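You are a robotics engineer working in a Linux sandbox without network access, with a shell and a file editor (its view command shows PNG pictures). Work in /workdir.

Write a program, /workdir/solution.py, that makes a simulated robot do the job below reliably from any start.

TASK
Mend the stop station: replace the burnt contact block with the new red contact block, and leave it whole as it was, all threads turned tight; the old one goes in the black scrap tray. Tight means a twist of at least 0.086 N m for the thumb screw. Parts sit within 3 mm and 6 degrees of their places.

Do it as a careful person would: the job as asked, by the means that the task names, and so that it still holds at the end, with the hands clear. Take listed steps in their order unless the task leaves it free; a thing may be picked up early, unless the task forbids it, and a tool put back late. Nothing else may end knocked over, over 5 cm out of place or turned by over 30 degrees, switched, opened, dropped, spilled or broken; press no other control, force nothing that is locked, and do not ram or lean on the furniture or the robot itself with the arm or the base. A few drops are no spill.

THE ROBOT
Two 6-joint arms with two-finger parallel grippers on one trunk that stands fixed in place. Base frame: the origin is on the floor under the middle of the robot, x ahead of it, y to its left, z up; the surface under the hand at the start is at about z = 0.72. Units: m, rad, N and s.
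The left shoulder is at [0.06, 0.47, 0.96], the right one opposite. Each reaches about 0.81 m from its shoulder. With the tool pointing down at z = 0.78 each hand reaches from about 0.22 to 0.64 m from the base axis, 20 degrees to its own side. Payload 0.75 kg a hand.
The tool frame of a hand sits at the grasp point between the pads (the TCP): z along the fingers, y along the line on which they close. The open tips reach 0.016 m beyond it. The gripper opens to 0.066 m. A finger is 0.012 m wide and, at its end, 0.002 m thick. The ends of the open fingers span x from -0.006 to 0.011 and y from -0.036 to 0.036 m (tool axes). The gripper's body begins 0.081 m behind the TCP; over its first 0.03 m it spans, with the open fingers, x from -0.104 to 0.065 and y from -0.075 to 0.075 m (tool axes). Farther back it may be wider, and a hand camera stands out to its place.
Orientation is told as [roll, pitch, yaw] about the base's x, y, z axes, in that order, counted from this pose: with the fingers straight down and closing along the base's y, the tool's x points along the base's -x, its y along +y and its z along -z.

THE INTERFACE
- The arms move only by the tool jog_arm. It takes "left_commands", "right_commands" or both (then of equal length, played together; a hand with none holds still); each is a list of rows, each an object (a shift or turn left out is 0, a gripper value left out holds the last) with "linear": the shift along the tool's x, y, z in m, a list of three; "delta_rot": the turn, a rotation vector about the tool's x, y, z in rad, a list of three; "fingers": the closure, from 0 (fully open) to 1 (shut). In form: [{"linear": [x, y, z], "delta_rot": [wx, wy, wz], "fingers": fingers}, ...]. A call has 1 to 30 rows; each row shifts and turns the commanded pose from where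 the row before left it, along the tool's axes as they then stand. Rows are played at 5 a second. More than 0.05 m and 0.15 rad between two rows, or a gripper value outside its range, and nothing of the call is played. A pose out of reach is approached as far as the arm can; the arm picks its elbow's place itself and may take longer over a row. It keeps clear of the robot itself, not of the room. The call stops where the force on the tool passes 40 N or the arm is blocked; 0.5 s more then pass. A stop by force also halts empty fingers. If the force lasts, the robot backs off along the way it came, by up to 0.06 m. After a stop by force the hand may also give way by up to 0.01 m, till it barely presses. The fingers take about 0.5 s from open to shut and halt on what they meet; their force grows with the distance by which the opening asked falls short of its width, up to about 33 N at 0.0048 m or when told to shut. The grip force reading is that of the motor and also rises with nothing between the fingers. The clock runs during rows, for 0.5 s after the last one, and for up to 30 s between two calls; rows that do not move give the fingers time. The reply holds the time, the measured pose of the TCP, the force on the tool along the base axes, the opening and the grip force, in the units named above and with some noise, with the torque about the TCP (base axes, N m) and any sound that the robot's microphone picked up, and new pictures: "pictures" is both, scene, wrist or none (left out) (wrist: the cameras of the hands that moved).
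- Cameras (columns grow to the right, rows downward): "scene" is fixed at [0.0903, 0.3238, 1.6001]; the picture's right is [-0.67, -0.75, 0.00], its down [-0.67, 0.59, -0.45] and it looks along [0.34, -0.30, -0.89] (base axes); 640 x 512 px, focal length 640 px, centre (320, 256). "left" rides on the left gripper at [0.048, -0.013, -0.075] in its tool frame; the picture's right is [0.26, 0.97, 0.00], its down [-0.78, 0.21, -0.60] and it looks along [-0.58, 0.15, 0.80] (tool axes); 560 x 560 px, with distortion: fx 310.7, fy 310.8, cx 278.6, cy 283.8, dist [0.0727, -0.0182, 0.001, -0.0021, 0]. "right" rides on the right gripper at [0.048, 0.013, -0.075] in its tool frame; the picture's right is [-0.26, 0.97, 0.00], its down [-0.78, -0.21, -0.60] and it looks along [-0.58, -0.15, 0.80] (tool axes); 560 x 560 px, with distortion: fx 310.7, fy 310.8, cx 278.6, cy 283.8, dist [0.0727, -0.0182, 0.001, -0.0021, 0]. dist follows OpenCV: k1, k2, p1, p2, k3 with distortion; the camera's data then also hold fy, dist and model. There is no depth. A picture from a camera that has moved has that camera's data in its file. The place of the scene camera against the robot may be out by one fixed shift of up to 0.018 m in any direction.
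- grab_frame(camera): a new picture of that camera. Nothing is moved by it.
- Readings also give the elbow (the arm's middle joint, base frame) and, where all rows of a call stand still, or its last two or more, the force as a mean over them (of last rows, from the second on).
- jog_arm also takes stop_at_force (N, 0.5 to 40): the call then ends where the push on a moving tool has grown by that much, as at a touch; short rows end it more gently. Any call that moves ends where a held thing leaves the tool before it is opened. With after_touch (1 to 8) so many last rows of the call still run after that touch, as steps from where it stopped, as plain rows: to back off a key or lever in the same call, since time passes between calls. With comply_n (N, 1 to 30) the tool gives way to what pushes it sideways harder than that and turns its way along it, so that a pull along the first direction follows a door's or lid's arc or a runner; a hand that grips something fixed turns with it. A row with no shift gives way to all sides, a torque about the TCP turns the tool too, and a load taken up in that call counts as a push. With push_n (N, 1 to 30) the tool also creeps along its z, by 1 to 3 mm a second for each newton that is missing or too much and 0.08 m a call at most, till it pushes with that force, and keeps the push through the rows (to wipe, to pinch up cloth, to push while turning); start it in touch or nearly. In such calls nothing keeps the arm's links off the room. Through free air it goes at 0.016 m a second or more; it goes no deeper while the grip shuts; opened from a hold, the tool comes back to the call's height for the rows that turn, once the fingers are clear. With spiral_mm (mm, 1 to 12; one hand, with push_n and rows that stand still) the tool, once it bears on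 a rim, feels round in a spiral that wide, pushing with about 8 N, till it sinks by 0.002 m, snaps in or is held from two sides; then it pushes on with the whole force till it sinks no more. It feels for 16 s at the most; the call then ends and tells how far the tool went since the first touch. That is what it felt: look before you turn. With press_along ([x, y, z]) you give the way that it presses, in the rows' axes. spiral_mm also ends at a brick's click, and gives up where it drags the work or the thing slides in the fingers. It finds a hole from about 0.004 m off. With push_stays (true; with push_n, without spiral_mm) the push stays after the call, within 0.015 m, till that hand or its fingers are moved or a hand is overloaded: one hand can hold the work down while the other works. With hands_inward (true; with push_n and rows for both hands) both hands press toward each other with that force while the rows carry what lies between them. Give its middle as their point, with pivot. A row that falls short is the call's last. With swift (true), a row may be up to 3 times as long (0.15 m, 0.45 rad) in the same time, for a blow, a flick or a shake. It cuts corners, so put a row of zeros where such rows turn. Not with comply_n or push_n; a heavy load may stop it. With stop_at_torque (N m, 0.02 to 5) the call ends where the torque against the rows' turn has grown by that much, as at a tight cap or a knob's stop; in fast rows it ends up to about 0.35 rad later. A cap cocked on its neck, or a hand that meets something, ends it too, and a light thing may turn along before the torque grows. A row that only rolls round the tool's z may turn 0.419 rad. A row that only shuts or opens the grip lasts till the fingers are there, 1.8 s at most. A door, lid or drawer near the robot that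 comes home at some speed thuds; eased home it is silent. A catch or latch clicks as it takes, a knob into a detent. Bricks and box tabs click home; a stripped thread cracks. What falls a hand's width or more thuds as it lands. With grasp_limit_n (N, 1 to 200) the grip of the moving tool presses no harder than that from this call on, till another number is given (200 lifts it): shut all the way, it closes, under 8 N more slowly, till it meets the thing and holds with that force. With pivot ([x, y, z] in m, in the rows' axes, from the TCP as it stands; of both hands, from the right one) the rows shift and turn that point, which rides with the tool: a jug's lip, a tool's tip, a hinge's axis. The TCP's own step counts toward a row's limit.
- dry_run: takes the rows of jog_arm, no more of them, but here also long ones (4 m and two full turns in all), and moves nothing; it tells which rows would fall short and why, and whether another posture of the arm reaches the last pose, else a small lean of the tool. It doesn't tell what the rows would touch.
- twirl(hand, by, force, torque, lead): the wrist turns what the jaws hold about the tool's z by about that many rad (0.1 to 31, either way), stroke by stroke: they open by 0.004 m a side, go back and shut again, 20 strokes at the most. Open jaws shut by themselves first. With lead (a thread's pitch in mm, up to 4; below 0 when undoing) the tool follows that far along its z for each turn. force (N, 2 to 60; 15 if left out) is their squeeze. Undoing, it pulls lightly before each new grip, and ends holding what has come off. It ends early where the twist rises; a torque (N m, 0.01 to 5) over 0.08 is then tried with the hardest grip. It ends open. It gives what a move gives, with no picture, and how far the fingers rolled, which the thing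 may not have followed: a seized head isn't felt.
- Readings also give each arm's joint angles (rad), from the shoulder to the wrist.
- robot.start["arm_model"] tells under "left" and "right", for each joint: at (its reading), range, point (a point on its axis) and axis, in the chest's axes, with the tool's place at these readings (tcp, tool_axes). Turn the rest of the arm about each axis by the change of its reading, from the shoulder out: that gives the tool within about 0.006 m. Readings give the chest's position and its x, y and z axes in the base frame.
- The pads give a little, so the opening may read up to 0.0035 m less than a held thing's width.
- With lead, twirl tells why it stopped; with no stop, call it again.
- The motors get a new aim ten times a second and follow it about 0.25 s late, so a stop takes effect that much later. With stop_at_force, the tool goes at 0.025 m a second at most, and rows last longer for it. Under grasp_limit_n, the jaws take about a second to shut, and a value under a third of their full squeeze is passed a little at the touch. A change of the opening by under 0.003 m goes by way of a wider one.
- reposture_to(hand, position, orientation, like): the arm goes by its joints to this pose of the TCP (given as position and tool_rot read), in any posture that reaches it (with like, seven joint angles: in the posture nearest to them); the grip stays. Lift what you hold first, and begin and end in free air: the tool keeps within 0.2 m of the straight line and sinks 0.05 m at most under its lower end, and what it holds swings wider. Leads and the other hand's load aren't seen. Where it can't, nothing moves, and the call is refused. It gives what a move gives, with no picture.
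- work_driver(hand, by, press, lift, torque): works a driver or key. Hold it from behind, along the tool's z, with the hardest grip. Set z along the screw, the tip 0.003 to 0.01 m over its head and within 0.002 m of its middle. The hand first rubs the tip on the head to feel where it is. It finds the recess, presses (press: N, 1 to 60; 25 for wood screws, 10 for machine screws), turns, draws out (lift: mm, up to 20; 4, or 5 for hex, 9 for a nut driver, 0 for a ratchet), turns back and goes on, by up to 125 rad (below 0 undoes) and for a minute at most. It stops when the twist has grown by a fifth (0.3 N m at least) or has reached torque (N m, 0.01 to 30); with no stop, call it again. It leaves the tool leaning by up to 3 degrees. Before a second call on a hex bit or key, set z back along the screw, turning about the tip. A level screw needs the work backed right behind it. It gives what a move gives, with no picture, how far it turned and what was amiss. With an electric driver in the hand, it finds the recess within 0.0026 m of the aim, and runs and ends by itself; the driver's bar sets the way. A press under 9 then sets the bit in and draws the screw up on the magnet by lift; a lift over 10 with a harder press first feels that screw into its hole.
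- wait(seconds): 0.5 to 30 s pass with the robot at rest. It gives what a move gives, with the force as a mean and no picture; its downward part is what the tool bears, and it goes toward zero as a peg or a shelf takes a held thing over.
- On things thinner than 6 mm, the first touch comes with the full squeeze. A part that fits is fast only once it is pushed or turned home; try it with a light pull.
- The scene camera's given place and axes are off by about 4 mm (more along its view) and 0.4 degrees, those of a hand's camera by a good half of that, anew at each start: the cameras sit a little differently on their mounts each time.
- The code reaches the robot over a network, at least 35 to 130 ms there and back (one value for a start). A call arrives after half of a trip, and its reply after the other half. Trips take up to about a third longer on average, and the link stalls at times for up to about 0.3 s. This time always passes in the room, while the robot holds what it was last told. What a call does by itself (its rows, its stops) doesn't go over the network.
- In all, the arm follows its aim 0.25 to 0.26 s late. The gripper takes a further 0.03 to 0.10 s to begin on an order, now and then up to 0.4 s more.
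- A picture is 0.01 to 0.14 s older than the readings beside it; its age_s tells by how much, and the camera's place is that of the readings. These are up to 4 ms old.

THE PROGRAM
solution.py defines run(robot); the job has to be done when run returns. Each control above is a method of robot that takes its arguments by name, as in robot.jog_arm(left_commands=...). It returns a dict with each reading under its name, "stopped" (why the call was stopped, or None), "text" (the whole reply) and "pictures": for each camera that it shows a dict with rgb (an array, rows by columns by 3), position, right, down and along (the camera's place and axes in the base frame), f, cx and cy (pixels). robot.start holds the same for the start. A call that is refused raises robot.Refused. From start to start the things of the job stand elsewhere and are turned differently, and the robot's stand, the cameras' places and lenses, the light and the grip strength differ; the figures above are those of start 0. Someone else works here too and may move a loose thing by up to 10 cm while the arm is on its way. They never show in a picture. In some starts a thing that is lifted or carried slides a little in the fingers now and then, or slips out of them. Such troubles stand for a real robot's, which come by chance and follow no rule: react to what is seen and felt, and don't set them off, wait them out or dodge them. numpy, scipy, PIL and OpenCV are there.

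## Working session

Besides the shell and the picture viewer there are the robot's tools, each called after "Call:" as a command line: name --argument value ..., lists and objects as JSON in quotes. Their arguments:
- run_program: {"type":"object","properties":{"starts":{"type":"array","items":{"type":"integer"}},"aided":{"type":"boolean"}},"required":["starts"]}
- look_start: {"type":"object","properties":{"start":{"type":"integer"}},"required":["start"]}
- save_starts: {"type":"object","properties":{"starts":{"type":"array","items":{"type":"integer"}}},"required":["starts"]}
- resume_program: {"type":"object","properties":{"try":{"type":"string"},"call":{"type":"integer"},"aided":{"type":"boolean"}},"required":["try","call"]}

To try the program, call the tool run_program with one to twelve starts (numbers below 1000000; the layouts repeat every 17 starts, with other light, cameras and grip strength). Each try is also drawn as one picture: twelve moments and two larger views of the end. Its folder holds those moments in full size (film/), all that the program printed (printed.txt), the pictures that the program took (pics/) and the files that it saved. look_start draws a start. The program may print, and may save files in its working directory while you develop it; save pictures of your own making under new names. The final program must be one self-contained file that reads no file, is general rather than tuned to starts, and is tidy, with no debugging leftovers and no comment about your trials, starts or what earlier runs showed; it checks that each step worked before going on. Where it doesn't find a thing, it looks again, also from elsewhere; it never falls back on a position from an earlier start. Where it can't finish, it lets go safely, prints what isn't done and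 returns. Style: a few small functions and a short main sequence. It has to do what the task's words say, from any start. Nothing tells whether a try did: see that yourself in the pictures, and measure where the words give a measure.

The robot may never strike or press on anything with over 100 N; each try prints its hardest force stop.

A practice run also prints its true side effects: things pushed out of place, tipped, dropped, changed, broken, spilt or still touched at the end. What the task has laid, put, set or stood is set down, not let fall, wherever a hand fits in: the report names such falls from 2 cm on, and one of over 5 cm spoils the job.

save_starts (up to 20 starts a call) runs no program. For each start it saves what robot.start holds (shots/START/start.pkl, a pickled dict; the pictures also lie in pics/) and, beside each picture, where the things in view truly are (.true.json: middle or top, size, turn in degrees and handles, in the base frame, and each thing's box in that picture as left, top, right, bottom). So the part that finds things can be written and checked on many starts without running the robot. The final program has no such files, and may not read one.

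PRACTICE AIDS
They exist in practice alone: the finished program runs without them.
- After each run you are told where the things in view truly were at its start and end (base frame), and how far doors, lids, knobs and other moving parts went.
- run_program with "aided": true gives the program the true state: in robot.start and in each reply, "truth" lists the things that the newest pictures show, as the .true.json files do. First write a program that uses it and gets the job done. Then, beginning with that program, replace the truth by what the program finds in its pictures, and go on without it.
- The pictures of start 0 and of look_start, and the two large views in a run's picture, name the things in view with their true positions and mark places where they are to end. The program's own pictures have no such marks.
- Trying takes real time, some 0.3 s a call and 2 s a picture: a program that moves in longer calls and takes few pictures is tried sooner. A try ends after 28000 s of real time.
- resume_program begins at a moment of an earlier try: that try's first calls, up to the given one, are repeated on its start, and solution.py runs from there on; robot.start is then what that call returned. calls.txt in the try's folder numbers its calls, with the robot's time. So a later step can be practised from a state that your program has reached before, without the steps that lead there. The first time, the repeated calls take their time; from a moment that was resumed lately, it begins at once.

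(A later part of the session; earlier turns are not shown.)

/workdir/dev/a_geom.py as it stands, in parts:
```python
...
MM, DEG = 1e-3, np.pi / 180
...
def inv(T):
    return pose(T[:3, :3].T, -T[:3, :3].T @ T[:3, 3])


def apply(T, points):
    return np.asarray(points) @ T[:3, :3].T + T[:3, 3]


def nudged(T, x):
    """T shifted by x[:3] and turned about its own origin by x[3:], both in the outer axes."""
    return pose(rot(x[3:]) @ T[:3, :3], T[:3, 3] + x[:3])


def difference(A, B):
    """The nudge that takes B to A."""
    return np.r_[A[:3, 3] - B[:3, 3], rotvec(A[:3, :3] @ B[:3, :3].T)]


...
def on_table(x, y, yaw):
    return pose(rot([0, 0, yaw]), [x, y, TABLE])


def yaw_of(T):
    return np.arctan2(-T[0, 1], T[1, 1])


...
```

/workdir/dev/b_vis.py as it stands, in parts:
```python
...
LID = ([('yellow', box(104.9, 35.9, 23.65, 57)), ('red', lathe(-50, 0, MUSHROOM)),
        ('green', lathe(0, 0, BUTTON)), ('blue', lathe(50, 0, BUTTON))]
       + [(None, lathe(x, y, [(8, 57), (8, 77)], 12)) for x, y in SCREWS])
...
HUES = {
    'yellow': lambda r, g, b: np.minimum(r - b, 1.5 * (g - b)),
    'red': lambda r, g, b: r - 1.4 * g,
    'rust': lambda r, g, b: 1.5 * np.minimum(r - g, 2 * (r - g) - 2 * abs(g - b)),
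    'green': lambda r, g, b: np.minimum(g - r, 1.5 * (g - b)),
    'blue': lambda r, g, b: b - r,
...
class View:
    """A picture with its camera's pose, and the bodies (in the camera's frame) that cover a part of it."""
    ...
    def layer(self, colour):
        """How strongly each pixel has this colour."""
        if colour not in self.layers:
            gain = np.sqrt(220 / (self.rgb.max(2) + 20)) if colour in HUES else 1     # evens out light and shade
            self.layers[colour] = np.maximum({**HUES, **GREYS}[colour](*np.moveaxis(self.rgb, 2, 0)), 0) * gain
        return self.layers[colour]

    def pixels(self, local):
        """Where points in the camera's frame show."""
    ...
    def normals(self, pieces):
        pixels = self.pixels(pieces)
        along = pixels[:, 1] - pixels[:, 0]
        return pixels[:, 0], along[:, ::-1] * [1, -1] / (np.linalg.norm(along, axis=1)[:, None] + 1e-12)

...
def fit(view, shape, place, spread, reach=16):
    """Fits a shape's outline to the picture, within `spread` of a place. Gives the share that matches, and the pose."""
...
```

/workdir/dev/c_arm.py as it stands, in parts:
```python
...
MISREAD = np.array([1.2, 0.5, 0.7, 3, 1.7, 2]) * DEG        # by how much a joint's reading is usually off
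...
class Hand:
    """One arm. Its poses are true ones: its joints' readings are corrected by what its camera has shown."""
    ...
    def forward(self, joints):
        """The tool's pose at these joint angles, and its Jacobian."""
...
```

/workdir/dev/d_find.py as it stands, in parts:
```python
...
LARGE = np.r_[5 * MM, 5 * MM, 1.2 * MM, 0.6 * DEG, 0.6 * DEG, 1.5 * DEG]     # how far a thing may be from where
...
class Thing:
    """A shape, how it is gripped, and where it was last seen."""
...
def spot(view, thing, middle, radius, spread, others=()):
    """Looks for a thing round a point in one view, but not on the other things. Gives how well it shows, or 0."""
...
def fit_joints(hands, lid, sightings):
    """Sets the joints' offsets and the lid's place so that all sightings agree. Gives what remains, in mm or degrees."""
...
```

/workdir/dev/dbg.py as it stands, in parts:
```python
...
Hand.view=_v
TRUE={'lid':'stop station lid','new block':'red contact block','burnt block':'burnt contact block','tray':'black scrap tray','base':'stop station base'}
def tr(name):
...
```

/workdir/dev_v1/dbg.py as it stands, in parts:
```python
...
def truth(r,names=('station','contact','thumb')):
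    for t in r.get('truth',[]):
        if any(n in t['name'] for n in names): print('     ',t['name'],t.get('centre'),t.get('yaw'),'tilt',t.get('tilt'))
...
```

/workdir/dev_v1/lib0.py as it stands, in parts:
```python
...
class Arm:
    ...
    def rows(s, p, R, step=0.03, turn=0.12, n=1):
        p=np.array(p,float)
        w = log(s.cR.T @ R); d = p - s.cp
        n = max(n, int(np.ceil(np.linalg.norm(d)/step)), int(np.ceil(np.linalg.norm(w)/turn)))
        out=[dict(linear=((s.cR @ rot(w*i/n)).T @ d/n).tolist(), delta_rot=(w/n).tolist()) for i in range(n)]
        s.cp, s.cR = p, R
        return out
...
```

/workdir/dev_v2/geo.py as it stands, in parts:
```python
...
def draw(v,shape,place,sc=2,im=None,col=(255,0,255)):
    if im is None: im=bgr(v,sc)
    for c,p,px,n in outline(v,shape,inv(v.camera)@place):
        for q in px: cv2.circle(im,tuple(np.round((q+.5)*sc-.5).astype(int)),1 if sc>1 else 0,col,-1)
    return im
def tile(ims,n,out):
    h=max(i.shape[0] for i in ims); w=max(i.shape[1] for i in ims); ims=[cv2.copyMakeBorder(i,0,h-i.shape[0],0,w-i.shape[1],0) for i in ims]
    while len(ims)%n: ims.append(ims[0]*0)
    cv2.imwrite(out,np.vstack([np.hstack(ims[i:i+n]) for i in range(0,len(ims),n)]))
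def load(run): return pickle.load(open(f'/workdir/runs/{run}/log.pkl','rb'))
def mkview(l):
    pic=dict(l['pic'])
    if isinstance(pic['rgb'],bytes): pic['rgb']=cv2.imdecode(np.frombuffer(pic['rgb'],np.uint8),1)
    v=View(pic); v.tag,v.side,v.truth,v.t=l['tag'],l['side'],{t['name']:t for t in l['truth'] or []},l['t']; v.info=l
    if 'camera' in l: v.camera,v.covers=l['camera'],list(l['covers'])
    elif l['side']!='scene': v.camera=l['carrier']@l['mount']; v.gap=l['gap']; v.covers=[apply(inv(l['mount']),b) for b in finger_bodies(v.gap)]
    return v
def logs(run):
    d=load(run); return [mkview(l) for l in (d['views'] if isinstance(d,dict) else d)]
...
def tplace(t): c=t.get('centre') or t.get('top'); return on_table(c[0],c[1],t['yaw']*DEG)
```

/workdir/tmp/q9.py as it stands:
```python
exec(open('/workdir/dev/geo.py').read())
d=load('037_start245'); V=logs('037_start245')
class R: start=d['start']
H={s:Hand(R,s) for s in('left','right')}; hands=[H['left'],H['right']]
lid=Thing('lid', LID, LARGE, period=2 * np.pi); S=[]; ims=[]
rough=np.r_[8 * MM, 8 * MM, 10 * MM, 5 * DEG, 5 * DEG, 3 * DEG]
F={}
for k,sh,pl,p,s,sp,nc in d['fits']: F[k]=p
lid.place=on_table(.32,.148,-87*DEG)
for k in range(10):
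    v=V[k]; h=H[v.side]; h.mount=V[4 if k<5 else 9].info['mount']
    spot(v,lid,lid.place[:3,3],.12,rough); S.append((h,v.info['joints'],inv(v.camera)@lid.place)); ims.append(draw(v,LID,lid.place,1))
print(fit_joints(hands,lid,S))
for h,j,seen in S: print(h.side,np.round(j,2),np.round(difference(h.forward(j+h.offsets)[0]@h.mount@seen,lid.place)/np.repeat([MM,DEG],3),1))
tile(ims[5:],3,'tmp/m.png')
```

```bash
cd /workdir; export OMP_NUM_THREADS=1; python3 tmp/q9.py; grep -h "fit_joints" runs/037_start245/log.txt | awk '{printf "%s ", $3}'; echo; for r in runs/030_* runs/037_* runs/027_*; do echo -n "$r: "; grep -h "fit_joints" $r/log.txt | head -10 | awk '{printf "%s ", $3}'; echo; done
```

```text
5.036138449849265
left [ 0.89  0.19  1.64 -0.01  1.41 -0.02] [ 0.4 -0.1 -0.1 -0.1 -1.1  0.1]
left [ 0.52 -0.38  2.13  0.16  1.24 -0.78] [-0.6 -0.8  0.3  0.7 -0.7 -0. ]
left [0.92 0.18 1.66 0.08 1.36 1.26] [ 0.4  1.  -0.2 -0.1 -0.5  0. ]
left [ 0.91 -0.01  2.19 -0.05  0.81  0.34] [ 0.7  0.1  0.3 -0.1 -0.3  0. ]
left [ 0.89  0.45  1.61 -0.1   1.23 -0.67] [-1.  -0.2 -0.3  0.1  0.4  0.3]
right [ 1.13  0.79  0.65  0.    1.61 -0.03] [ 1.9  5.  -4.6  3.  -1.1  0.3]
right [ 1.3   0.37  1.27 -0.11  1.29  0.5 ] [ 1.5 -0.4 -0.3  0.6 -0.4 -0.3]
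right [ 1.04  0.88  0.48  0.08  1.68 -0.54] [-2.4 -2.8  1.6 -0.4  0.5 -0.1]
right [ 1.1   0.83  0.86  0.08  1.28 -0.26] [-0.9 -0.7  1.5 -0.   0.  -0.1]
right [ 1.19  1.05  0.46 -0.03  1.52  0.32] [-0.1 -1.1  1.6  0.  -0.  -0.3]
0.1 1.5 1.4 1.4 1.3 1.5 2.6 4.4 4.7 5.1 0.1 1.1 1.5 1.5 1.4 1.5 2.9 4.9 5.3 0.1 0.8 1.3 1.4 1.3 1.5 2.7 4.8 5.2 0.1 0.8 1.3 1.4 1.3 1.5 2.6 4.3 4.8 5.2 0.1 1.2 1.3 1.4 1.3 1.4 2.7 4.6 5.3 
runs/030_start129: 0.2 0.6 0.7 1.1 1.3 1.3 1.3 1.3 1.3 1.3 
runs/030_start148: 0.1 0.3 0.3 0.5 0.6 0.6 0.6 0.6 0.7 2.8 
runs/030_start166: 0.2 0.3 0.4 0.7 0.7 0.7 0.9 1.0 0.9 0.9 
runs/030_start184: 0.3 0.5 0.7 0.9 0.9 0.9 0.9 0.9 0.9 0.9 
runs/030_start202: 0.3 0.4 0.4 0.9 1.0 1.0 1.0 1.0 1.1 1.2 
runs/030_start220: 0.4 0.4 0.5 0.7 1.0 1.1 0.9 1.0 1.0 1.0 
runs/030_start36: 0.0 0.4 1.1 1.1 1.1 1.1 1.1 1.1 1.1 1.1 
runs/030_start55: 0.1 0.8 1.0 1.0 1.0 1.0 1.1 1.1 1.1 1.1 
runs/030_start92: 0.2 0.5 0.7 1.0 1.1 1.1 1.1 1.1 1.1 1.1 
runs/037_start242: 0.1 0.7 0.9 1.0 1.2 1.2 1.3 1.3 1.3 1.3 
runs/037_start243: 0.4 0.6 0.6 0.7 0.7 0.6 1.5 3.1 3.1 3.6 
runs/037_start245: 0.1 1.5 1.4 1.4 1.3 1.5 2.6 4.4 4.7 5.1 
runs/037_start248: 0.2 0.4 0.5 0.8 1.1 1.1 1.3 1.4 1.4 1.4 
runs/037_start250: 0.1 0.4 0.6 0.9 0.9 0.9 0.9 0.9 0.9 0.9 
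runs/037_start254: 0.3 0.3 0.4 0.5 0.6 0.6 0.7 0.8 0.8 0.8 
runs/027_start110: 0.0 0.5 1.0 1.1 1.1 1.1 1.1 1.1 1.1 1.1 
runs/027_start129: 0.2 0.2 1.0 1.0 1.0 1.0 1.1 1.1 1.2 1.2 
runs/027_start18: 0.3 0.3 0.3 0.3 0.3 0.5 0.8 2.5 2.5 2.9 
runs/027_start36: 0.0 0.3 1.1 1.2 1.2 1.2 1.2 1.2 1.2 1.2 
runs/027_start55: 0.1 0.8 1.1 1.1 1.1 1.1 1.1 1.1 1.1 1.1 
runs/027_start74: 0.2 0.6 0.7 0.8 0.8 0.9 1.0 1.3 1.3 1.3 
```

```bash
cd /workdir; export OMP_NUM_THREADS=1; cat > tmp/q10.py <<'E'
exec(open('/workdir/dev/geo.py').read())
def fj(hands, lid, sightings):
    def misses(x):
        place, offsets = on_table(*x[12:]), dict(zip(hands, x[:12].reshape(2, 6)))
        return np.concatenate([difference(hand.forward(joints + offsets[hand])[0] @ hand.mount @ seen, place)
                               for hand, joints, seen in sightings]) / np.tile(np.repeat([MM, DEG], 3), len(sightings))
    first = np.r_[hands[0].offsets, hands[1].offsets, lid.place[:2, 3], yaw_of(lid.place)]
    x = least_squares(lambda x: np.r_[misses(x), 0.7 * x[:12] / np.tile(MISREAD, 2)], first, x_scale=0.01,loss='cauchy',f_scale=1.5).x
    (hands[0].offsets, hands[1].offsets), lid.place = x[:12].reshape(2, 6), on_table(*x[12:])
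    return abs(misses(x)).max()
for run in sys.argv[1:]:
    d=load(run); V=logs(run)
    class R: start=d['start']
    H={s:Hand(R,s) for s in('left','right')}; hands=[H['left'],H['right']]
    lid=Thing('lid', LID, LARGE, period=2 * np.pi); S=[]; ims=[]
    rough=np.r_[8 * MM, 8 * MM, 10 * MM, 5 * DEG, 5 * DEG, 3 * DEG]
    lid.place=tplace(V[0].truth['stop station lid']); sh=[]
    for k in range(10):
        v=V[k]; h=H[v.side]; h.mount=V[4 if k<5 else 9].info['mount']
        sh.append(spot(v,lid,lid.place[:3,3],.12,rough)); S.append((h,v.info['joints'],inv(v.camera)@lid.place)); ims.append(draw(v,LID,lid.place,1))
    fit_joints(hands,lid,S); print(run,np.degrees(hands[1].offsets).round(1),fj(hands,lid,S),np.degrees(hands[1].offsets).round(1))
    for (h,j,seen),s in list(zip(S,sh))[5:]: print(h.side,np.round(j,2),np.round(difference(h.forward(j+h.offsets)[0]@h.mount@seen,lid.place)/np.repeat([MM,DEG],3),1),round(s,2))
E
python3 tmp/q10.py 037_start245 037_start243 030_start148 027_start18
```

```text
037_start245 [ 0.2 -0.3  0.1 -1.1 -0.5 -1.6] 6.424671059097553 [ 0.  -0.3  0.3 -0.8 -0.8 -1.7]
right [ 1.13  0.79  0.65  0.    1.61 -0.03] [ 1.6  6.4 -5.9  3.2 -0.9  0.3] 0.91
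right [ 1.3   0.37  1.27 -0.11  1.29  0.5 ] [ 0.7  0.8 -1.9  0.7 -0.1 -0.3] 0.89
right [ 1.04  0.88  0.48  0.08  1.68 -0.54] [-2.5 -1.3  0.6 -0.2  0.6 -0. ] 0.9
right [ 1.1   0.83  0.86  0.08  1.28 -0.26] [-0.8  0.   0.3  0.2  0.2 -0.2] 0.93
right [ 1.19  1.05  0.46 -0.03  1.52  0.32] [-0.1 -0.2  0.1  0.2  0.2 -0.2] 0.81
037_start243 [-0.2 -0.2 -0.6 -0.6 -1.2  0.8] 3.750879332799828 [-0.3 -0.2 -0.5 -0.6 -1.3  0.5]
right [ 1.13  0.85  0.54 -0.    1.7  -0.02] [ 1.2  2.6 -3.8  1.3 -1.1  0. ] 0.84
right [ 1.29  0.34  1.29 -0.11  1.31  0.48] [-0.2  0.2 -1.2 -0.4  0.  -0.3] 0.94
right [ 1.01  0.82  0.57  0.08  1.66 -0.6 ] [-1.  -2.5  0.6 -0.8 -0.4 -0.2] 0.9
right [ 1.07  0.78  0.93  0.07  1.27 -0.31] [-0.1  0.3  0.2 -0.4 -0.5 -0.1] 0.94
right [ 1.16  1.    0.56 -0.03  1.5   0.27] [ 0.2 -0.3  0.5 -0.5 -0.4 -0.2] 0.91
030_start148 [ 0.9 -0.1 -0.  -2.5 -1.6 -3.3] 0.9810309167943854 [ 0.9 -0.1 -0.  -2.5 -1.6 -3.3]
right [ 1.04  0.78  0.65 -0.01  1.61 -0.02] [ 0.3 -0.7  0.3  0.1 -0.4 -0.2] 0.96
right [ 1.18  0.42  1.16 -0.08  1.38  0.53] [ 0.1  0.3 -0.2  0.7  0.5  0. ] 0.88
right [ 0.89  0.75  0.66  0.15  1.6  -0.54] [-0.6 -0.1 -0.6  0.4  0.3 -0.1] 0.93
right [ 0.98  0.89  0.71  0.09  1.38 -0.23] [-0.1  0.3  0.2  0.3  0.3 -0.1] 0.89
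right [ 1.07  0.93  0.67 -0.01  1.39  0.31] [0.3 0.2 0.1 0.3 0.  0.1] 0.93
027_start18 [-1.4 -0.4 -0.1  3.7  2.1 -1.9] 1.4895626761182426 [-1.4 -0.4 -0.1  3.6  2.1 -1.9]
right [ 1.06  0.93  0.39 -0.01  1.88 -0.02] [ 0.6  0.3  0.   0.5 -1.5 -0.3] 0.91
right [ 1.26  0.17  1.55 -0.19  1.19  0.56] [ 0.2  0.3 -0.8 -0.3 -0.8 -0.5] 0.93
right [ 0.98  0.76  0.7  -0.01  1.62 -0.72] [-0.5 -0.8  0.7  0.4 -0.5 -0.1] 0.9
right [ 1.04  0.58  1.31  0.    1.04 -0.25] [-0.1  0.9 -1.   0.6  0.1 -0. ] 0.83
right [ 1.11  0.99  0.59 -0.06  1.55  0.45] [-0.2 -0.4  0.4  0.4 -0.   0.1] 0.85
```

```bash
cd /workdir; export OMP_NUM_THREADS=1; cat > tmp/q11.py <<'E'
exec(open('/workdir/dev/geo.py').read())
run='037_start245'
d=load(run); V=logs(run); v=V[5]
lid=Thing('lid', LID, LARGE, period=2 * np.pi)
rough=np.r_[8 * MM, 8 * MM, 10 * MM, 5 * DEG, 5 * DEG, 3 * DEG]
lid.place=tplace(V[0].truth['stop station lid'])
print(spot(v,lid,lid.place[:3,3],.12,rough))
im=draw(v,LID,lid.place,4); 
px=v.pixels(apply(inv(v.camera)@lid.place,lid.points)); a=(px.min(0)-25).astype(int)*4; b=(px.max(0)+25).astype(int)*4
cv2.imwrite('tmp/m.png',im[a[1]:b[1],a[0]:b[0]])
p=lid.place
for i in range(4):
    s,p=fit(v,LID,p,rough,6); print(s,difference(p,lid.place)/np.repeat([MM,DEG],3))
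q=nudged(lid.place,-np.array([1.6,6.4,-5.9,3.2,-.9,.3])*np.repeat([MM,DEG],3))
for r in (2,4,8,16):
    s,p=fit(v,LID,q,rough,r); print(r,s,difference(p,lid.place)/np.repeat([MM,DEG],3))
E
python3 tmp/q11.py
```

```text
0.9002366052046249
0.9002366052046249 [-0.0368 -0.0224 -0.0412 -0.0468  0.0382 -0.0536]
0.9002366052046249 [-0.0369 -0.0229 -0.0417 -0.0476  0.0384 -0.054 ]
0.9002366052046249 [-0.0369 -0.0229 -0.0417 -0.0476  0.0384 -0.054 ]
0.9002366052046249 [-0.0369 -0.0229 -0.0417 -0.0476  0.0384 -0.054 ]
2 0.9035332880759853 [-0.288  -5.8793  4.5285 -2.8005 -0.526  -0.4614]
4 0.8833568956222494 [-0.0591 -5.7897  4.3176 -2.6922 -0.7456 -0.4252]
8 0.8867868638710964 [-0.0349 -5.4924  4.0217 -2.6043 -0.7086 -0.4017]
16 0.8963299464612945 [ 0.0331 -5.235   3.7198 -2.5017 -0.7241 -0.344 ]
```

View /workdir/tmp/m.png

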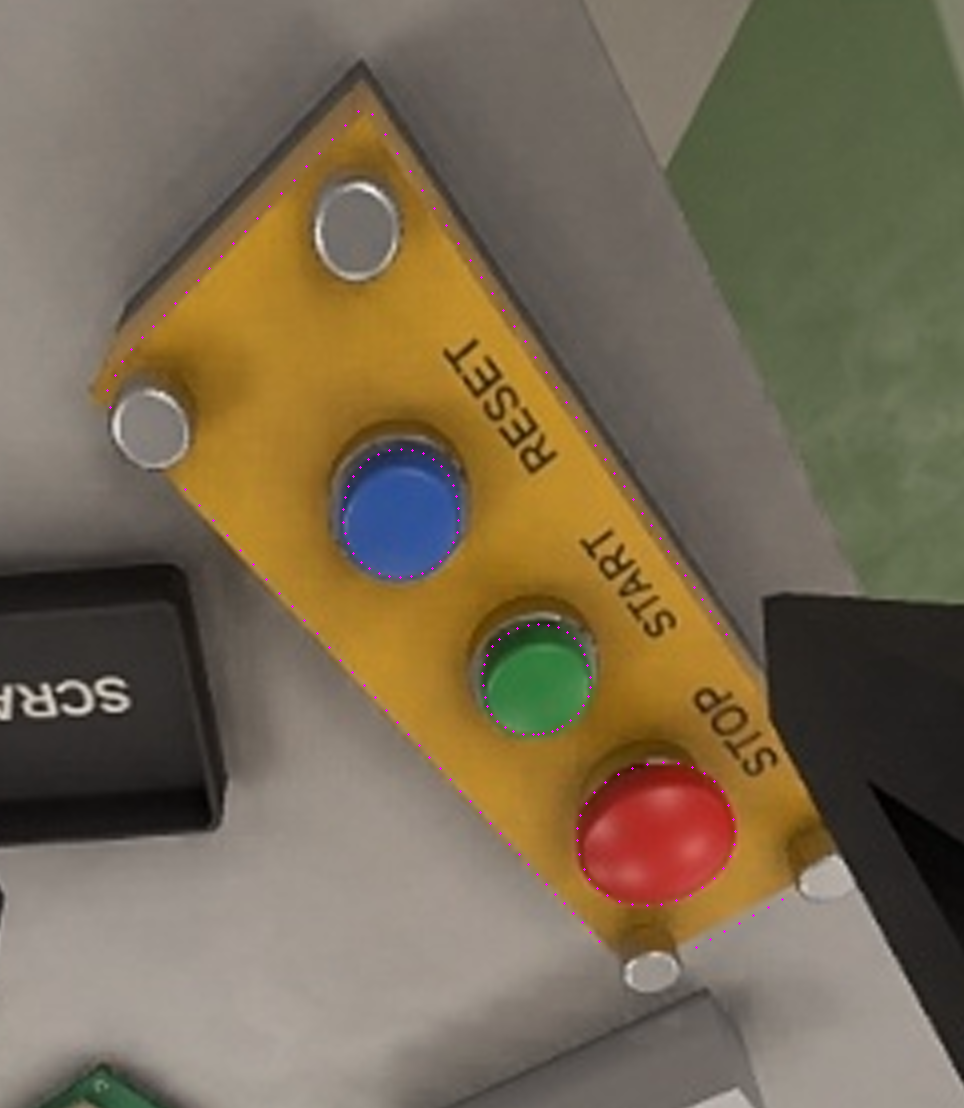

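```bash
cd /workdir; export OMP_NUM_THREADS=1; cat > tmp/q12.py <<'E'
exec(open('/workdir/dev/geo.py').read())
import glob
SAT=[None]
def edges(self, colour, pixels, normals, reach):
    t = np.arange(-reach - 3, reach + 3.01, 0.5)
    line = pixels[:, None] + t[:, None] * normals[:, None]
    side = (normals[:, ::-1] * [1, -1])[:, None]
    profile = sum(map_coordinates(self.layer(colour), (line + k * side).T[::-1], order=1, mode='nearest').T
                  for k in (-1, 0, 1)) / 3
    fall = -2 * gaussian_filter1d(profile, 1.6, axis=1, order=1, mode='nearest')
    w = 1/(1+(profile/SAT[0])**2) if SAT[0] and colour in HUES else 1
    i, k = np.arange(len(pixels)), 6 + (fall * w * np.exp(-0.5 * (t / reach) ** 2))[:, 6:-6].argmax(1)
    for _ in range(3 if SAT[0] else 2):
        k = k - 1 + np.argmax([fall[i, k - 1], fall[i, k], fall[i, k + 1]], 0)
    a, b, c = fall[i, k - 1], fall[i, k], fall[i, k + 1]
    offset = t[k] + 0.25 * np.clip((a - c) / np.minimum(a - 2 * b + c, -1e-6), -2, 2)
    return pixels + offset[:, None] * normals, b > 5
View.edges=edges
rough=np.r_[8 * MM, 8 * MM, 10 * MM, 5 * DEG, 5 * DEG, 3 * DEG]
for run in sorted(glob.glob('runs/03[07]_*'))+['runs/027_start18']:
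    run=run[5:]; d=load(run); V=[mkview(l) for l in d['views'][:10]]
    class R: start=d['start']
    out=[]
    for SAT[0] in (None,120,80,50):
        H={s:Hand(R,s) for s in('left','right')}; hands=[H['left'],H['right']]
        lid=Thing('lid', LID, LARGE, period=2 * np.pi); S=[]
        lid.place=tplace(V[0].truth['stop station lid']); sh=[]
        for k in range(10):
            v=V[k]; h=H[v.side]; h.mount=V[4 if k<5 else 9].info['mount']
            sh.append(spot(v,lid,lid.place[:3,3],.12,rough)); S.append((h,v.info['joints'],inv(v.camera)@lid.place))
        m=fit_joints(hands,lid,S); r=np.array([difference(h.forward(j+h.offsets)[0]@h.mount@seen,lid.place)/np.repeat([MM,DEG],3) for h,j,seen in S])
        out.append('%.1f %.2f %.2f |'%(m,np.sqrt((r**2).mean()),np.mean(sh)))
    print(run.ljust(14),*out,flush=True)
E
time python3 tmp/q12.py
```

```text
030_start129   15.2 3.73 0.81 | 15.2 3.73 0.81 | 15.2 3.73 0.81 | 15.2 3.73 0.81 |
030_start148   1.0 0.33 0.94 | 0.9 0.32 0.94 | 0.9 0.32 0.94 | 0.9 0.32 0.94 |
030_start166   1.3 0.43 0.93 | 1.3 0.42 0.93 | 1.3 0.43 0.93 | 1.3 0.42 0.93 |
030_start184   1.1 0.42 0.93 | 1.1 0.42 0.93 | 1.1 0.42 0.93 | 1.1 0.42 0.93 |
030_start202   1.5 0.52 0.92 | 1.4 0.51 0.92 | 1.4 0.50 0.91 | 1.2 0.49 0.92 |
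030_start220   1.2 0.48 0.94 | 1.2 0.49 0.94 | 1.2 0.49 0.94 | 1.2 0.49 0.93 |
030_start36    1.7 0.56 0.94 | 1.7 0.56 0.95 | 1.7 0.55 0.95 | 1.4 0.51 0.95 |
030_start55    1.2 0.42 0.93 | 1.1 0.41 0.93 | 1.1 0.41 0.93 | 1.1 0.41 0.93 |
030_start92    1.6 0.51 0.93 | 1.6 0.50 0.93 | 1.6 0.50 0.93 | 1.4 0.48 0.93 |
037_start242   1.0 0.46 0.90 | 1.0 0.43 0.90 | 1.0 0.43 0.90 | 1.0 0.43 0.90 |
037_start243   3.0 0.84 0.89 | 1.6 0.59 0.89 | 1.6 0.59 0.89 | 1.5 0.57 0.90 |
037_start245   5.0 1.26 0.89 | 2.0 0.67 0.89 | 2.0 0.65 0.89 | 2.0 0.65 0.88 |
037_start248   1.5 0.48 0.92 | 1.5 0.48 0.92 | 1.5 0.48 0.92 | 1.5 0.48 0.92 |
037_start250   1.0 0.37 0.95 | 1.0 0.36 0.95 | 1.0 0.36 0.95 | 1.0 0.36 0.95 |
037_start254   1.2 0.45 0.92 | 1.1 0.43 0.93 | 1.0 0.42 0.92 | 1.0 0.42 0.92 |
027_start18    1.5 0.43 0.93 | 1.5 0.47 0.93 | 1.4 0.46 0.93 | 1.3 0.46 0.93 |
real	3m29.630s
user	3m17.296s
sys	0m9.205s
```

```bash
cd /workdir; export OMP_NUM_THREADS=1; sed -n '1,/^View.edges=edges/p' tmp/q12.py > tmp/q13.py; cat >> tmp/q13.py <<'E'
for run in sys.argv[1:]:
    d=load(run); rows={}
    for k,sh,pl,p,s,sp,nc in d['fits']:
        if k<10 or s<.55: continue
        v=mkview(d['views'][k]); v.covers=v.covers[:nc]; res=[]
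        for SAT[0] in (None,80): res.append(fit(v,sh,pl,sp))
        key=(sh[0][0],len(sh))
        rows.setdefault(key,[]).append(np.r_[res[0][0],res[1][0],abs(difference(res[0][1],res[1][1])/np.repeat([MM,DEG],3))])
        if abs(res[0][0]-res[1][0])>.1 or rows[key][-1][2:].max()>1: print('  ',k,key,v.tag,rows[key][-1].round(2))
    for key,r in rows.items(): r=np.array(r); print(run,key,len(r),r.mean(0).round(2),r[:,2:].max(0).round(1))
E
time python3 tmp/q13.py 037_start248 037_start242 037_start254
```

```text
   102 ('red', 4) fit_new [0.8  0.89 0.76 3.15 0.59 6.27 2.04 0.77]
037_start248 ('red', 4) 13 [0.84 0.85 0.07 0.25 0.06 0.51 0.17 0.09] [0.8 3.1 0.6 6.3 2.  0.8]
037_start248 ('dark', 1) 2 [0.87 0.87 0.   0.   0.   0.   0.   0.  ] [0. 0. 0. 0. 0. 0.]
037_start248 ('yellow', 8) 99 [0.93 0.93 0.   0.01 0.   0.   0.   0.  ] [0.1 0.3 0.1 0.2 0.1 0.1]
037_start248 ('white', 6) 14 [0.98 0.98 0.   0.   0.   0.   0.   0.  ] [0. 0. 0. 0. 0. 0.]
037_start248 ('white', 24) 1 [0.87 0.87 0.   0.   0.   0.   0.   0.  ] [0. 0. 0. 0. 0. 0.]
037_start248 ('white', 27) 6 [0.88 0.88 0.   0.   0.   0.   0.01 0.  ] [0. 0. 0. 0. 0. 0.]
037_start248 ('rust', 1) 7 [0.79 0.79 0.   0.   0.   0.01 0.   0.01] [0.  0.  0.  0.1 0.  0. ]
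037_start248 ('white', 26) 3 [0.95 0.95 0.   0.   0.   0.   0.   0.  ] [0. 0. 0. 0. 0. 0.]
037_start248 ('white', 30) 2 [1. 1. 0. 0. 0. 0. 0. 0.] [0. 0. 0. 0. 0. 0.]
037_start248 ('white', 14) 1 [0.98 0.98 0.   0.   0.   0.   0.   0.  ] [0. 0. 0. 0. 0. 0.]
037_start242 ('yellow', 8) 99 [0.88 0.87 0.02 0.02 0.04 0.01 0.02 0.01] [0.1 0.3 0.4 0.2 0.2 0.1]
037_start242 ('white', 6) 12 [0.99 0.99 0.   0.   0.   0.   0.   0.  ] [0. 0. 0. 0. 0. 0.]
037_start242 ('white', 24) 1 [0.88 0.88 0.   0.   0.   0.   0.   0.  ] [0. 0. 0. 0. 0. 0.]
037_start242 ('white', 27) 6 [0.83 0.83 0.01 0.01 0.01 0.01 0.01 0.01] [0. 0. 0. 0. 0. 0.]
037_start242 ('rust', 1) 7 [0.81 0.81 0.01 0.02 0.01 0.03 0.01 0.03] [0.1 0.1 0.  0.2 0.1 0.2]
037_start242 ('dark', 1) 1 [0.93 0.93 0.   0.   0.   0.   0.   0.  ] [0. 0. 0. 0. 0. 0.]
037_start242 ('red', 4) 7 [0.91 0.91 0.04 0.04 0.03 0.09 0.05 0.05] [0.2 0.2 0.1 0.6 0.3 0.2]
037_start242 ('white', 26) 3 [0.89 0.89 0.   0.   0.02 0.03 0.02 0.01] [0.  0.  0.  0.1 0.  0. ]
037_start242 ('white', 30) 1 [1. 1. 0. 0. 0. 0. 0. 0.] [0. 0. 0. 0. 0. 0.]
037_start242 ('white', 14) 1 [1. 1. 0. 0. 0. 0. 0. 0.] [0. 0. 0. 0. 0. 0.]
037_start254 ('red', 4) 13 [0.86 0.86 0.   0.01 0.01 0.   0.01 0.03] [0.  0.  0.  0.  0.  0.1]
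037_start254 ('yellow', 8) 97 [0.92 0.92 0.01 0.01 0.01 0.01 0.01 0.  ] [0.1 0.1 0.1 0.1 0.2 0. ]
037_start254 ('white', 6) 12 [0.99 0.99 0.   0.   0.   0.   0.   0.  ] [0. 0. 0. 0. 0. 0.]
037_start254 ('white', 24) 1 [0.9 0.9 0.  0.  0.  0.  0.  0. ] [0. 0. 0. 0. 0. 0.]
037_start254 ('white', 27) 6 [0.84 0.84 0.   0.   0.   0.   0.   0.  ] [0. 0. 0. 0. 0. 0.]
037_start254 ('rust', 1) 7 [0.82 0.82 0.   0.   0.01 0.   0.   0.02] [0.  0.  0.  0.  0.  0.1]
037_start254 ('dark', 1) 1 [0.89 0.89 0.   0.   0.   0.   0.   0.  ] [0. 0. 0. 0. 0. 0.]
037_start254 ('white', 26) 3 [0.94 0.94 0.   0.   0.   0.   0.   0.  ] [0. 0. 0. 0. 0. 0.]
037_start254 ('white', 30) 1 [0.99 0.99 0.   0.   0.   0.   0.   0.  ] [0. 0. 0. 0. 0. 0.]
037_start254 ('white', 14) 1 [0.96 0.96 0.   0.   0.   0.   0.   0.  ] [0. 0. 0. 0. 0. 0.]
real	2m12.024s
user	2m0.182s
sys	0m0.391s
```

```bash
cd /workdir; export OMP_NUM_THREADS=1; awk '/STEP 13/{f=1} /STEP 15/{f=0} f' runs/037_start248/log.txt | cut -c1-190 | head -90; python3 tmp/reach2.py | cut -c1-220
```

```text
 979.8 STEP 13 fit_new [] real 996 cpu 45
 986.2   look 91 r new block 0.83 [ 1.3 -0.8 -0.9 -0.  -0.  -0.2] at [ 0.262 -0.225  0.719] -77 true [0.259, -0.221, 0.735] 104.0 tilt 0
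 988.5   look 92 r new block 0.91 [ 0.3 -0.1 -0.3  0.  -0.   0.3] at [ 0.262 -0.225  0.719] -76 true [0.259, -0.221, 0.735] 104.0 tilt 0
 994.3   look 93 r new block 0.79 [ 0.1  0.   0.2 -0.   0.   0.2] at [ 0.262 -0.225  0.719] -76 true [0.259, -0.221, 0.735] 104.0 tilt 0
 995.4   grasp right new block gap 12.9 off [ 0.9  0.  -0.5  0.1 -0.1 -0.3] lean 0
1000.0   held 94 r new block 0.98 [-0.8 -2.  -0.4  1.2 -1.   0.6] gap 12.9 true [0.257, -0.223, 0.812] 104.0 tilt 1
1000.0   cheapest new block [ 0.292 -0.036] 32 cost 0.840 of 208
1009.5   press right 4 [ 0.7  1.5 -0.3  0.3 -0.1  0. ] [-3.9, -8.3, 7.0] z -0.5
1014.4   look 95 r new block 0.83 [-0.6 -0.  -0.6 -0.2  0.1  0.3] at [ 0.292 -0.035  0.719] 32 true [0.288, -0.032, 0.735] -148.0 tilt 0
1035.0   look 96 l new block 0.94 [ 0.7 -4.   0.4 -0.  -0.   0.9] at [ 0.293 -0.039  0.719] 33 true [0.288, -0.032, 0.735] -148.0 tilt 0
1040.0   look 97 l new block 0.85 [ 0.2  0.4  0.3 -0.   0.   0.3] at [ 0.293 -0.038  0.72 ] 33 true [0.288, -0.032, 0.735] -148.0 tilt 0
1049.2   look 98 l new block 0.75 [-0.1 -0.1  0.2 -0.   0.  -0.1] at [ 0.293 -0.038  0.72 ] 33 true [0.288, -0.032, 0.735] -148.0 tilt 0
1050.6   grasp left new block gap 12.7 off [-0.  -0.1 -0.7 -0.2  0.1  0.1] lean 0
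1056.7   held 99 l new block 0.98 [ 0.4  0.4 -1.  -0.1 -0.8 -0.1] gap 12.7 true [0.288, -0.03, 0.815] -148.0 tilt 0
1063.5   held 100 l new block 0.95 kept gap 12.7 true [0.352, 0.07, 0.784] -75.0 tilt 1
1063.5   look 100 l base 0.95 [ 0.7 -0.4  0.2 -0.  -0.2  0. ] at [0.376 0.001 0.721] -74 true [0.367, 0.015, 0.741] -75.0 tilt 0
1069.2   held 101 l new block 0.87 kept gap 12.7 true [0.353, 0.07, 0.758] -75.0 tilt 1
1069.2   look 101 l base 0.96 [-0.7  0.1  0.   0.   0.2 -0. ] at [0.375 0.001 0.721] -74 true [0.367, 0.015, 0.741] -75.0 tilt 0
1075.3   held 102 l new block 0.86 kept gap 12.7 true [0.352, 0.07, 0.751] -74.0 tilt 1
1075.3   look 102 l base 0.97 [ 0.   0.1 -0.5 -0.   0.   0.1] at [0.375 0.002 0.72 ] -74 true [0.367, 0.015, 0.741] -75.0 tilt 0
1079.8     move [ 0.1 -0.6  0.4 -0.2 -0.3  0. ] [1.5, -2.9, 3.4]
1081.2     move [ 0.3 -0.4 -0.8  0.  -0.   0. ] [-6.6, 8.8, 2.4]
1082.5     move [-0.1 -1.2  0.2 -0.2 -0.   0. ] [2.3, -3.7, -2.0]
1085.3     move [-0.4  1.6 -0.8 -0.   0.2  0.1] [-2.8, 3.6, 3.7]
1086.9     move [ 0.3  0.  -1.7  0.3  0.   0. ] [-7.0, 10.4, 3.8]
1089.4     move [ 0.3  0.3 -1.1  0.   0.1  0.2] [5.4, -7.1, -6.9]
1091.6     ! left snap 
1091.6     move [ 0.2  0.9 -0.6  0.1 -0.1 -0.1] [1.5, -2.2, -2.1]
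1094.2   press left 10 [ 0.3 -0.9 -0.2 -0.2 -0.3 -0.2] [-2.4, 2.9, 11.3] z 3.4
1097.1 STEP 14 fit_plate [] real 1089 cpu 50
1105.5   look 103 l plate 1.00 [-0.4  0.1  0.1  0.1 -0.   0. ] at [0.362 0.44  0.685] 1 true [0.359, 0.44, 0.727] 0.0 tilt 0
1109.1   look 104 l plate 0.99 [ 0.2 -0.2  0.  -0.2  0.1 -0.1] at [0.363 0.439 0.685] 0 true [0.359, 0.44, 0.727] 0.0 tilt 0
1116.9   look 105 l plate 0.89 [-0.3  0.3 -0.5  0.2  0.1  0.1] at [0.362 0.44  0.685] 1 true [0.359, 0.44, 0.727] 0.0 tilt 0
1118.2   grasp left plate gap 55.2 off [-0.9 -0.9  0.2 -0.4  0.3 -0.2] lean 0
1122.7   held 106 l plate 0.84 [ 0.4  1.2 -0.2 -0.1 -0.   0.1] gap 55.2 true [0.357, 0.441, 0.804] 0.0 tilt 0
1137.4   held 107 l plate 0.99 [ 0.5 -0.3 -0.6  0.4  0.   0.1] gap 55.2 true [0.37, 0.006, 0.814] -75.0 tilt 1
1137.4   look 107 l base 1.00 [ 0.2 -0.4  0.3  0.2 -0.2 -0. ] at [0.375 0.001 0.721] -74 true [0.367, 0.015, 0.741] -75.0 tilt 0
1141.2   held 108 l plate 1.00 kept gap 55.2 true [0.369, 0.006, 0.774] -75.0 tilt 1
1141.2   look 108 l base 1.00 [0. 0. 0. 0. 0. 0.] at [0.375 0.001 0.721] -74 true [0.367, 0.015, 0.741] -75.0 tilt 0
1155.2     move [ 0.9 -1.3  0.9 -0.3 -0.3  0. ] [-1.3, 2.8, 3.0]
1157.7     move [-0.8  0.9 -2.6  0.3  0.2  0.1] [3.9, -7.7, 2.2]
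1165.7     move [ 0.6  0.1  0.4 -0.2  0.1 -0.3] [0.1, -1.0, -5.7]
1173.8     move [ 0.8  0.1  2.3 -0.3  0.   0.1] [-2.6, 4.6, 6.4]
1175.4     move [ 1.8 -1.2  3.7 -0.3 -0.4 -0.2] [-9.1, 14.2, 9.5]
1178.6     move [ 1.8 -1.2  3.7 -0.2 -0.3  0. ] [1.8, -2.3, 12.3]
1180.5     move [ 1.8 -1.3  3.6 -0.3 -0.2  0.2] [-5.8, 9.9, 14.9]
1182.5     move [ 1.8 -1.3  3.5 -0.4 -0.3  0.1] [-4.4, 7.7, 17.6]
1182.5 TROUBLE the plate jams on its way in
1192.4   held 109 l plate 0.99 kept gap 55.2 true [0.37, 0.006, 0.814] -75.0 tilt 1
1192.4   look 109 l base 1.00 [-0.1  0.4 -0.1  0.   0.  -0.1] at [0.375 0.002 0.721] -74 true [0.367, 0.015, 0.741] -75.0 tilt 0
1199.0   held 110 l plate 1.00 kept gap 55.2 true [0.37, 0.005, 0.776] -75.0 tilt 1
1199.0   look 110 l base 1.00 [0. 0. 0. 0. 0. 0.] at [0.375 0.002 0.721] -74 true [0.367, 0.015, 0.741] -75.0 tilt 0
1214.4     move [-0.8  1.2 -3.1  0.2 -0.1  0.3] [7.8, -11.3, -5.8]
1220.0     move [-1.3 -0.6  0.   0.1  0.2 -0.4] [-1.5, 2.8, 1.6]
1221.6     move [-0.7  0.2  0.6  0.3  0.  -0. ] [2.4, -4.6, 3.0]
1224.3     move [-0.7  1.  -3.3  0.3  0.  -0.1] [-7.5, 11.2, 2.6]
1232.5     move [-0.2  0.1 -0.5  0.1  0.1 -0. ] [0.2, -0.7, -6.3]
1237.9     move [-1.1  1.2 -1.3  0.1  0.1 -0. ] [5.7, -8.3, -0.7]
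1240.4     move [-0.9  0.7  0.2 -0.1  0.1 -0. ] [-8.5, 14.1, 2.3]
1241.8     move [-0.9  0.5  0.4 -0.   0.1  0. ] [-9.2, 15.3, 1.7]
1244.4   press left 4 [ 0.4 -0.4 -0.3 -0.   0.1 -0.1] [-6.2, 9.4, 6.1] z 0.3
1249.3   look 111 l plate 1.00 [ 0.1 -0.2  0.1 -0.3  0.3  0.1] at [0.375 0.001 0.72 ] -74 true [0.369, 0.006, 0.761] -75.0 tilt 0
 0 st (0.368 0.179) -113 | R blue 668 az   -3 | L burnt 405 green 424 | +screws L 443 488 R 623 625 | blk (0.36 -0.01) L 563 R 553 | tray (0.46 -0.04) L 648 R 587 | stand (0.42 0.345)
 1 st (0.353 0.066)  -73 | R blue 577 az  -49 | L burnt 436 green 499 | +screws L 583 597 R 528 570 | blk (0.46 0.07) L 570 R 669 | tray (0.41 -0.15) L 711 R 475 | stand (0.42 0.245)
 2 st (0.375 0.035) -125 | R blue 545 az    3 | L burnt 519 green 537 | +screws L 552 598 R 503 499 | blk (0.32 -0.14) L 665 R 421 | tray (0.44 -0.16) L 738 R 486 | stand (0.42 0.195)
 3 st (0.461 0.122)  -63 | R blue 692 az  -65 | L burnt 470 green 531 | +screws L 612 629 R 650 698 | blk (0.33 0.21) L 378 R 730 | tray (0.50 -0.07) L 692 R 596 | stand (0.47 0.295)
 4 st (0.344 -0.028) -138 | R blue 477 az   17 | L burnt 563 green 573 | +screws L 577 625 R 443 427 | blk (0.41 0.12) L 494 R 681 | tray (0.34 -0.20) L 723 R 395 | stand (0.37 0.195)
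 5 st (0.329 0.140)  -91 | R blue 621 az  -25 | L burnt 377 green 426 | +screws L 488 517 R 569 592 | blk (0.26 0.08) L 437 R 589 | tray (0.45 0.03) L 593 R 633 | stand (0.42 0.395)
 6 st (0.455 0.205) -127 | R blue 732 az    7 | L burnt 484 green 476 | +screws L 454 506 R 692 685 | blk (0.38 0.06) L 520 R 624 | tray (0.52 0.03) L 634 R 675 | stand (0.47 0.395)
 7 st (0.321 0.148)  -87 | R blue 626 az  -28 | L burnt 362 green 414 | +screws L 482 508 R 574 600 | blk (0.30 -0.07) L 592 R 466 | tray (0.45 0.10) L 537 R 697 | stand (0.42 0.345)
 8 st (0.462 0.109) -109 | R blue 657 az  -17 | L burnt 518 green 540 | +screws L 562 606 R 606 623 | blk (0.35 -0.08) L 623 R 481 | tray (0.46 -0.09) L 686 R 558 | stand (0.47 0.295)
 9 st (0.335 -0.006)  -93 | R blue 496 az  -30 | L burnt 495 green 550 | +screws L 620 644 R 444 472 | blk (0.42 -0.09) L 661 R 524 | tray (0.43 -0.19) L 752 R 465 | stand (0.37 0.195)
10 st (0.396 0.001)  -71 | R blue 551 az  -59 | L burnt 513 green 577 | +screws L 663 675 R 506 552 | blk (0.26 -0.22) L 719 R 319 | tray (0.41 -0.19) L 747 R 443 | stand (0.37 0.195)
11 st (0.410 0.068) -101 | R blue 596 az  -24 | L burnt 495 green 533 | +screws L 578 615 R 544 567 | blk (0.39 -0.10) L 655 R 496 | tray (0.48 -0.12) L 728 R 544 | stand (0.47 0.245)
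12 st (0.391 0.129) -107 | R blue 636 az  -13 | L burnt 447 green 475 | +screws L 507 548 R 586 598 | blk (0.36 -0.04) L 590 R 526 | tray (0.46 -0.10) L 700 R 543 | stand (0.42 0.295)
13 st (0.386 0.115)  -93 | R blue 625 az  -28 | L burnt 438 green 482 | +screws L 537 569 R 573 599 | blk (0.47 0.15) L 517 R 747 | tray (0.51 -0.03) L 671 R 634 | stand (0.47 0.345)
14 st (0.364 0.067)  -91 | R blue 574 az  -31 | L burnt 454 green 505 | +screws L 569 597 R 522 550 | blk (0.49 0.20) L 510 R 796 | tray (0.49 -0.05) L 672 R 601 | stand (0.47 0.295)
15 st (0.387 0.127) -108 | R blue 632 az  -12 | L burnt 446 green 474 | +screws L 505 547 R 583 594 | blk (0.35 0.32) L 327 R 844 | tray (0.53 0.04) L 638 R 693 | stand (0.47 0.345)
16 st (0.406 0.032)  -97 | R blue 566 az  -30 | L burnt 513 green 558 | +screws L 613 645 R 514 542 | blk (0.32 -0.10) L 622 R 456 | tray (0.41 -0.18) L 741 R 448 | stand (0.42 0.195)
```

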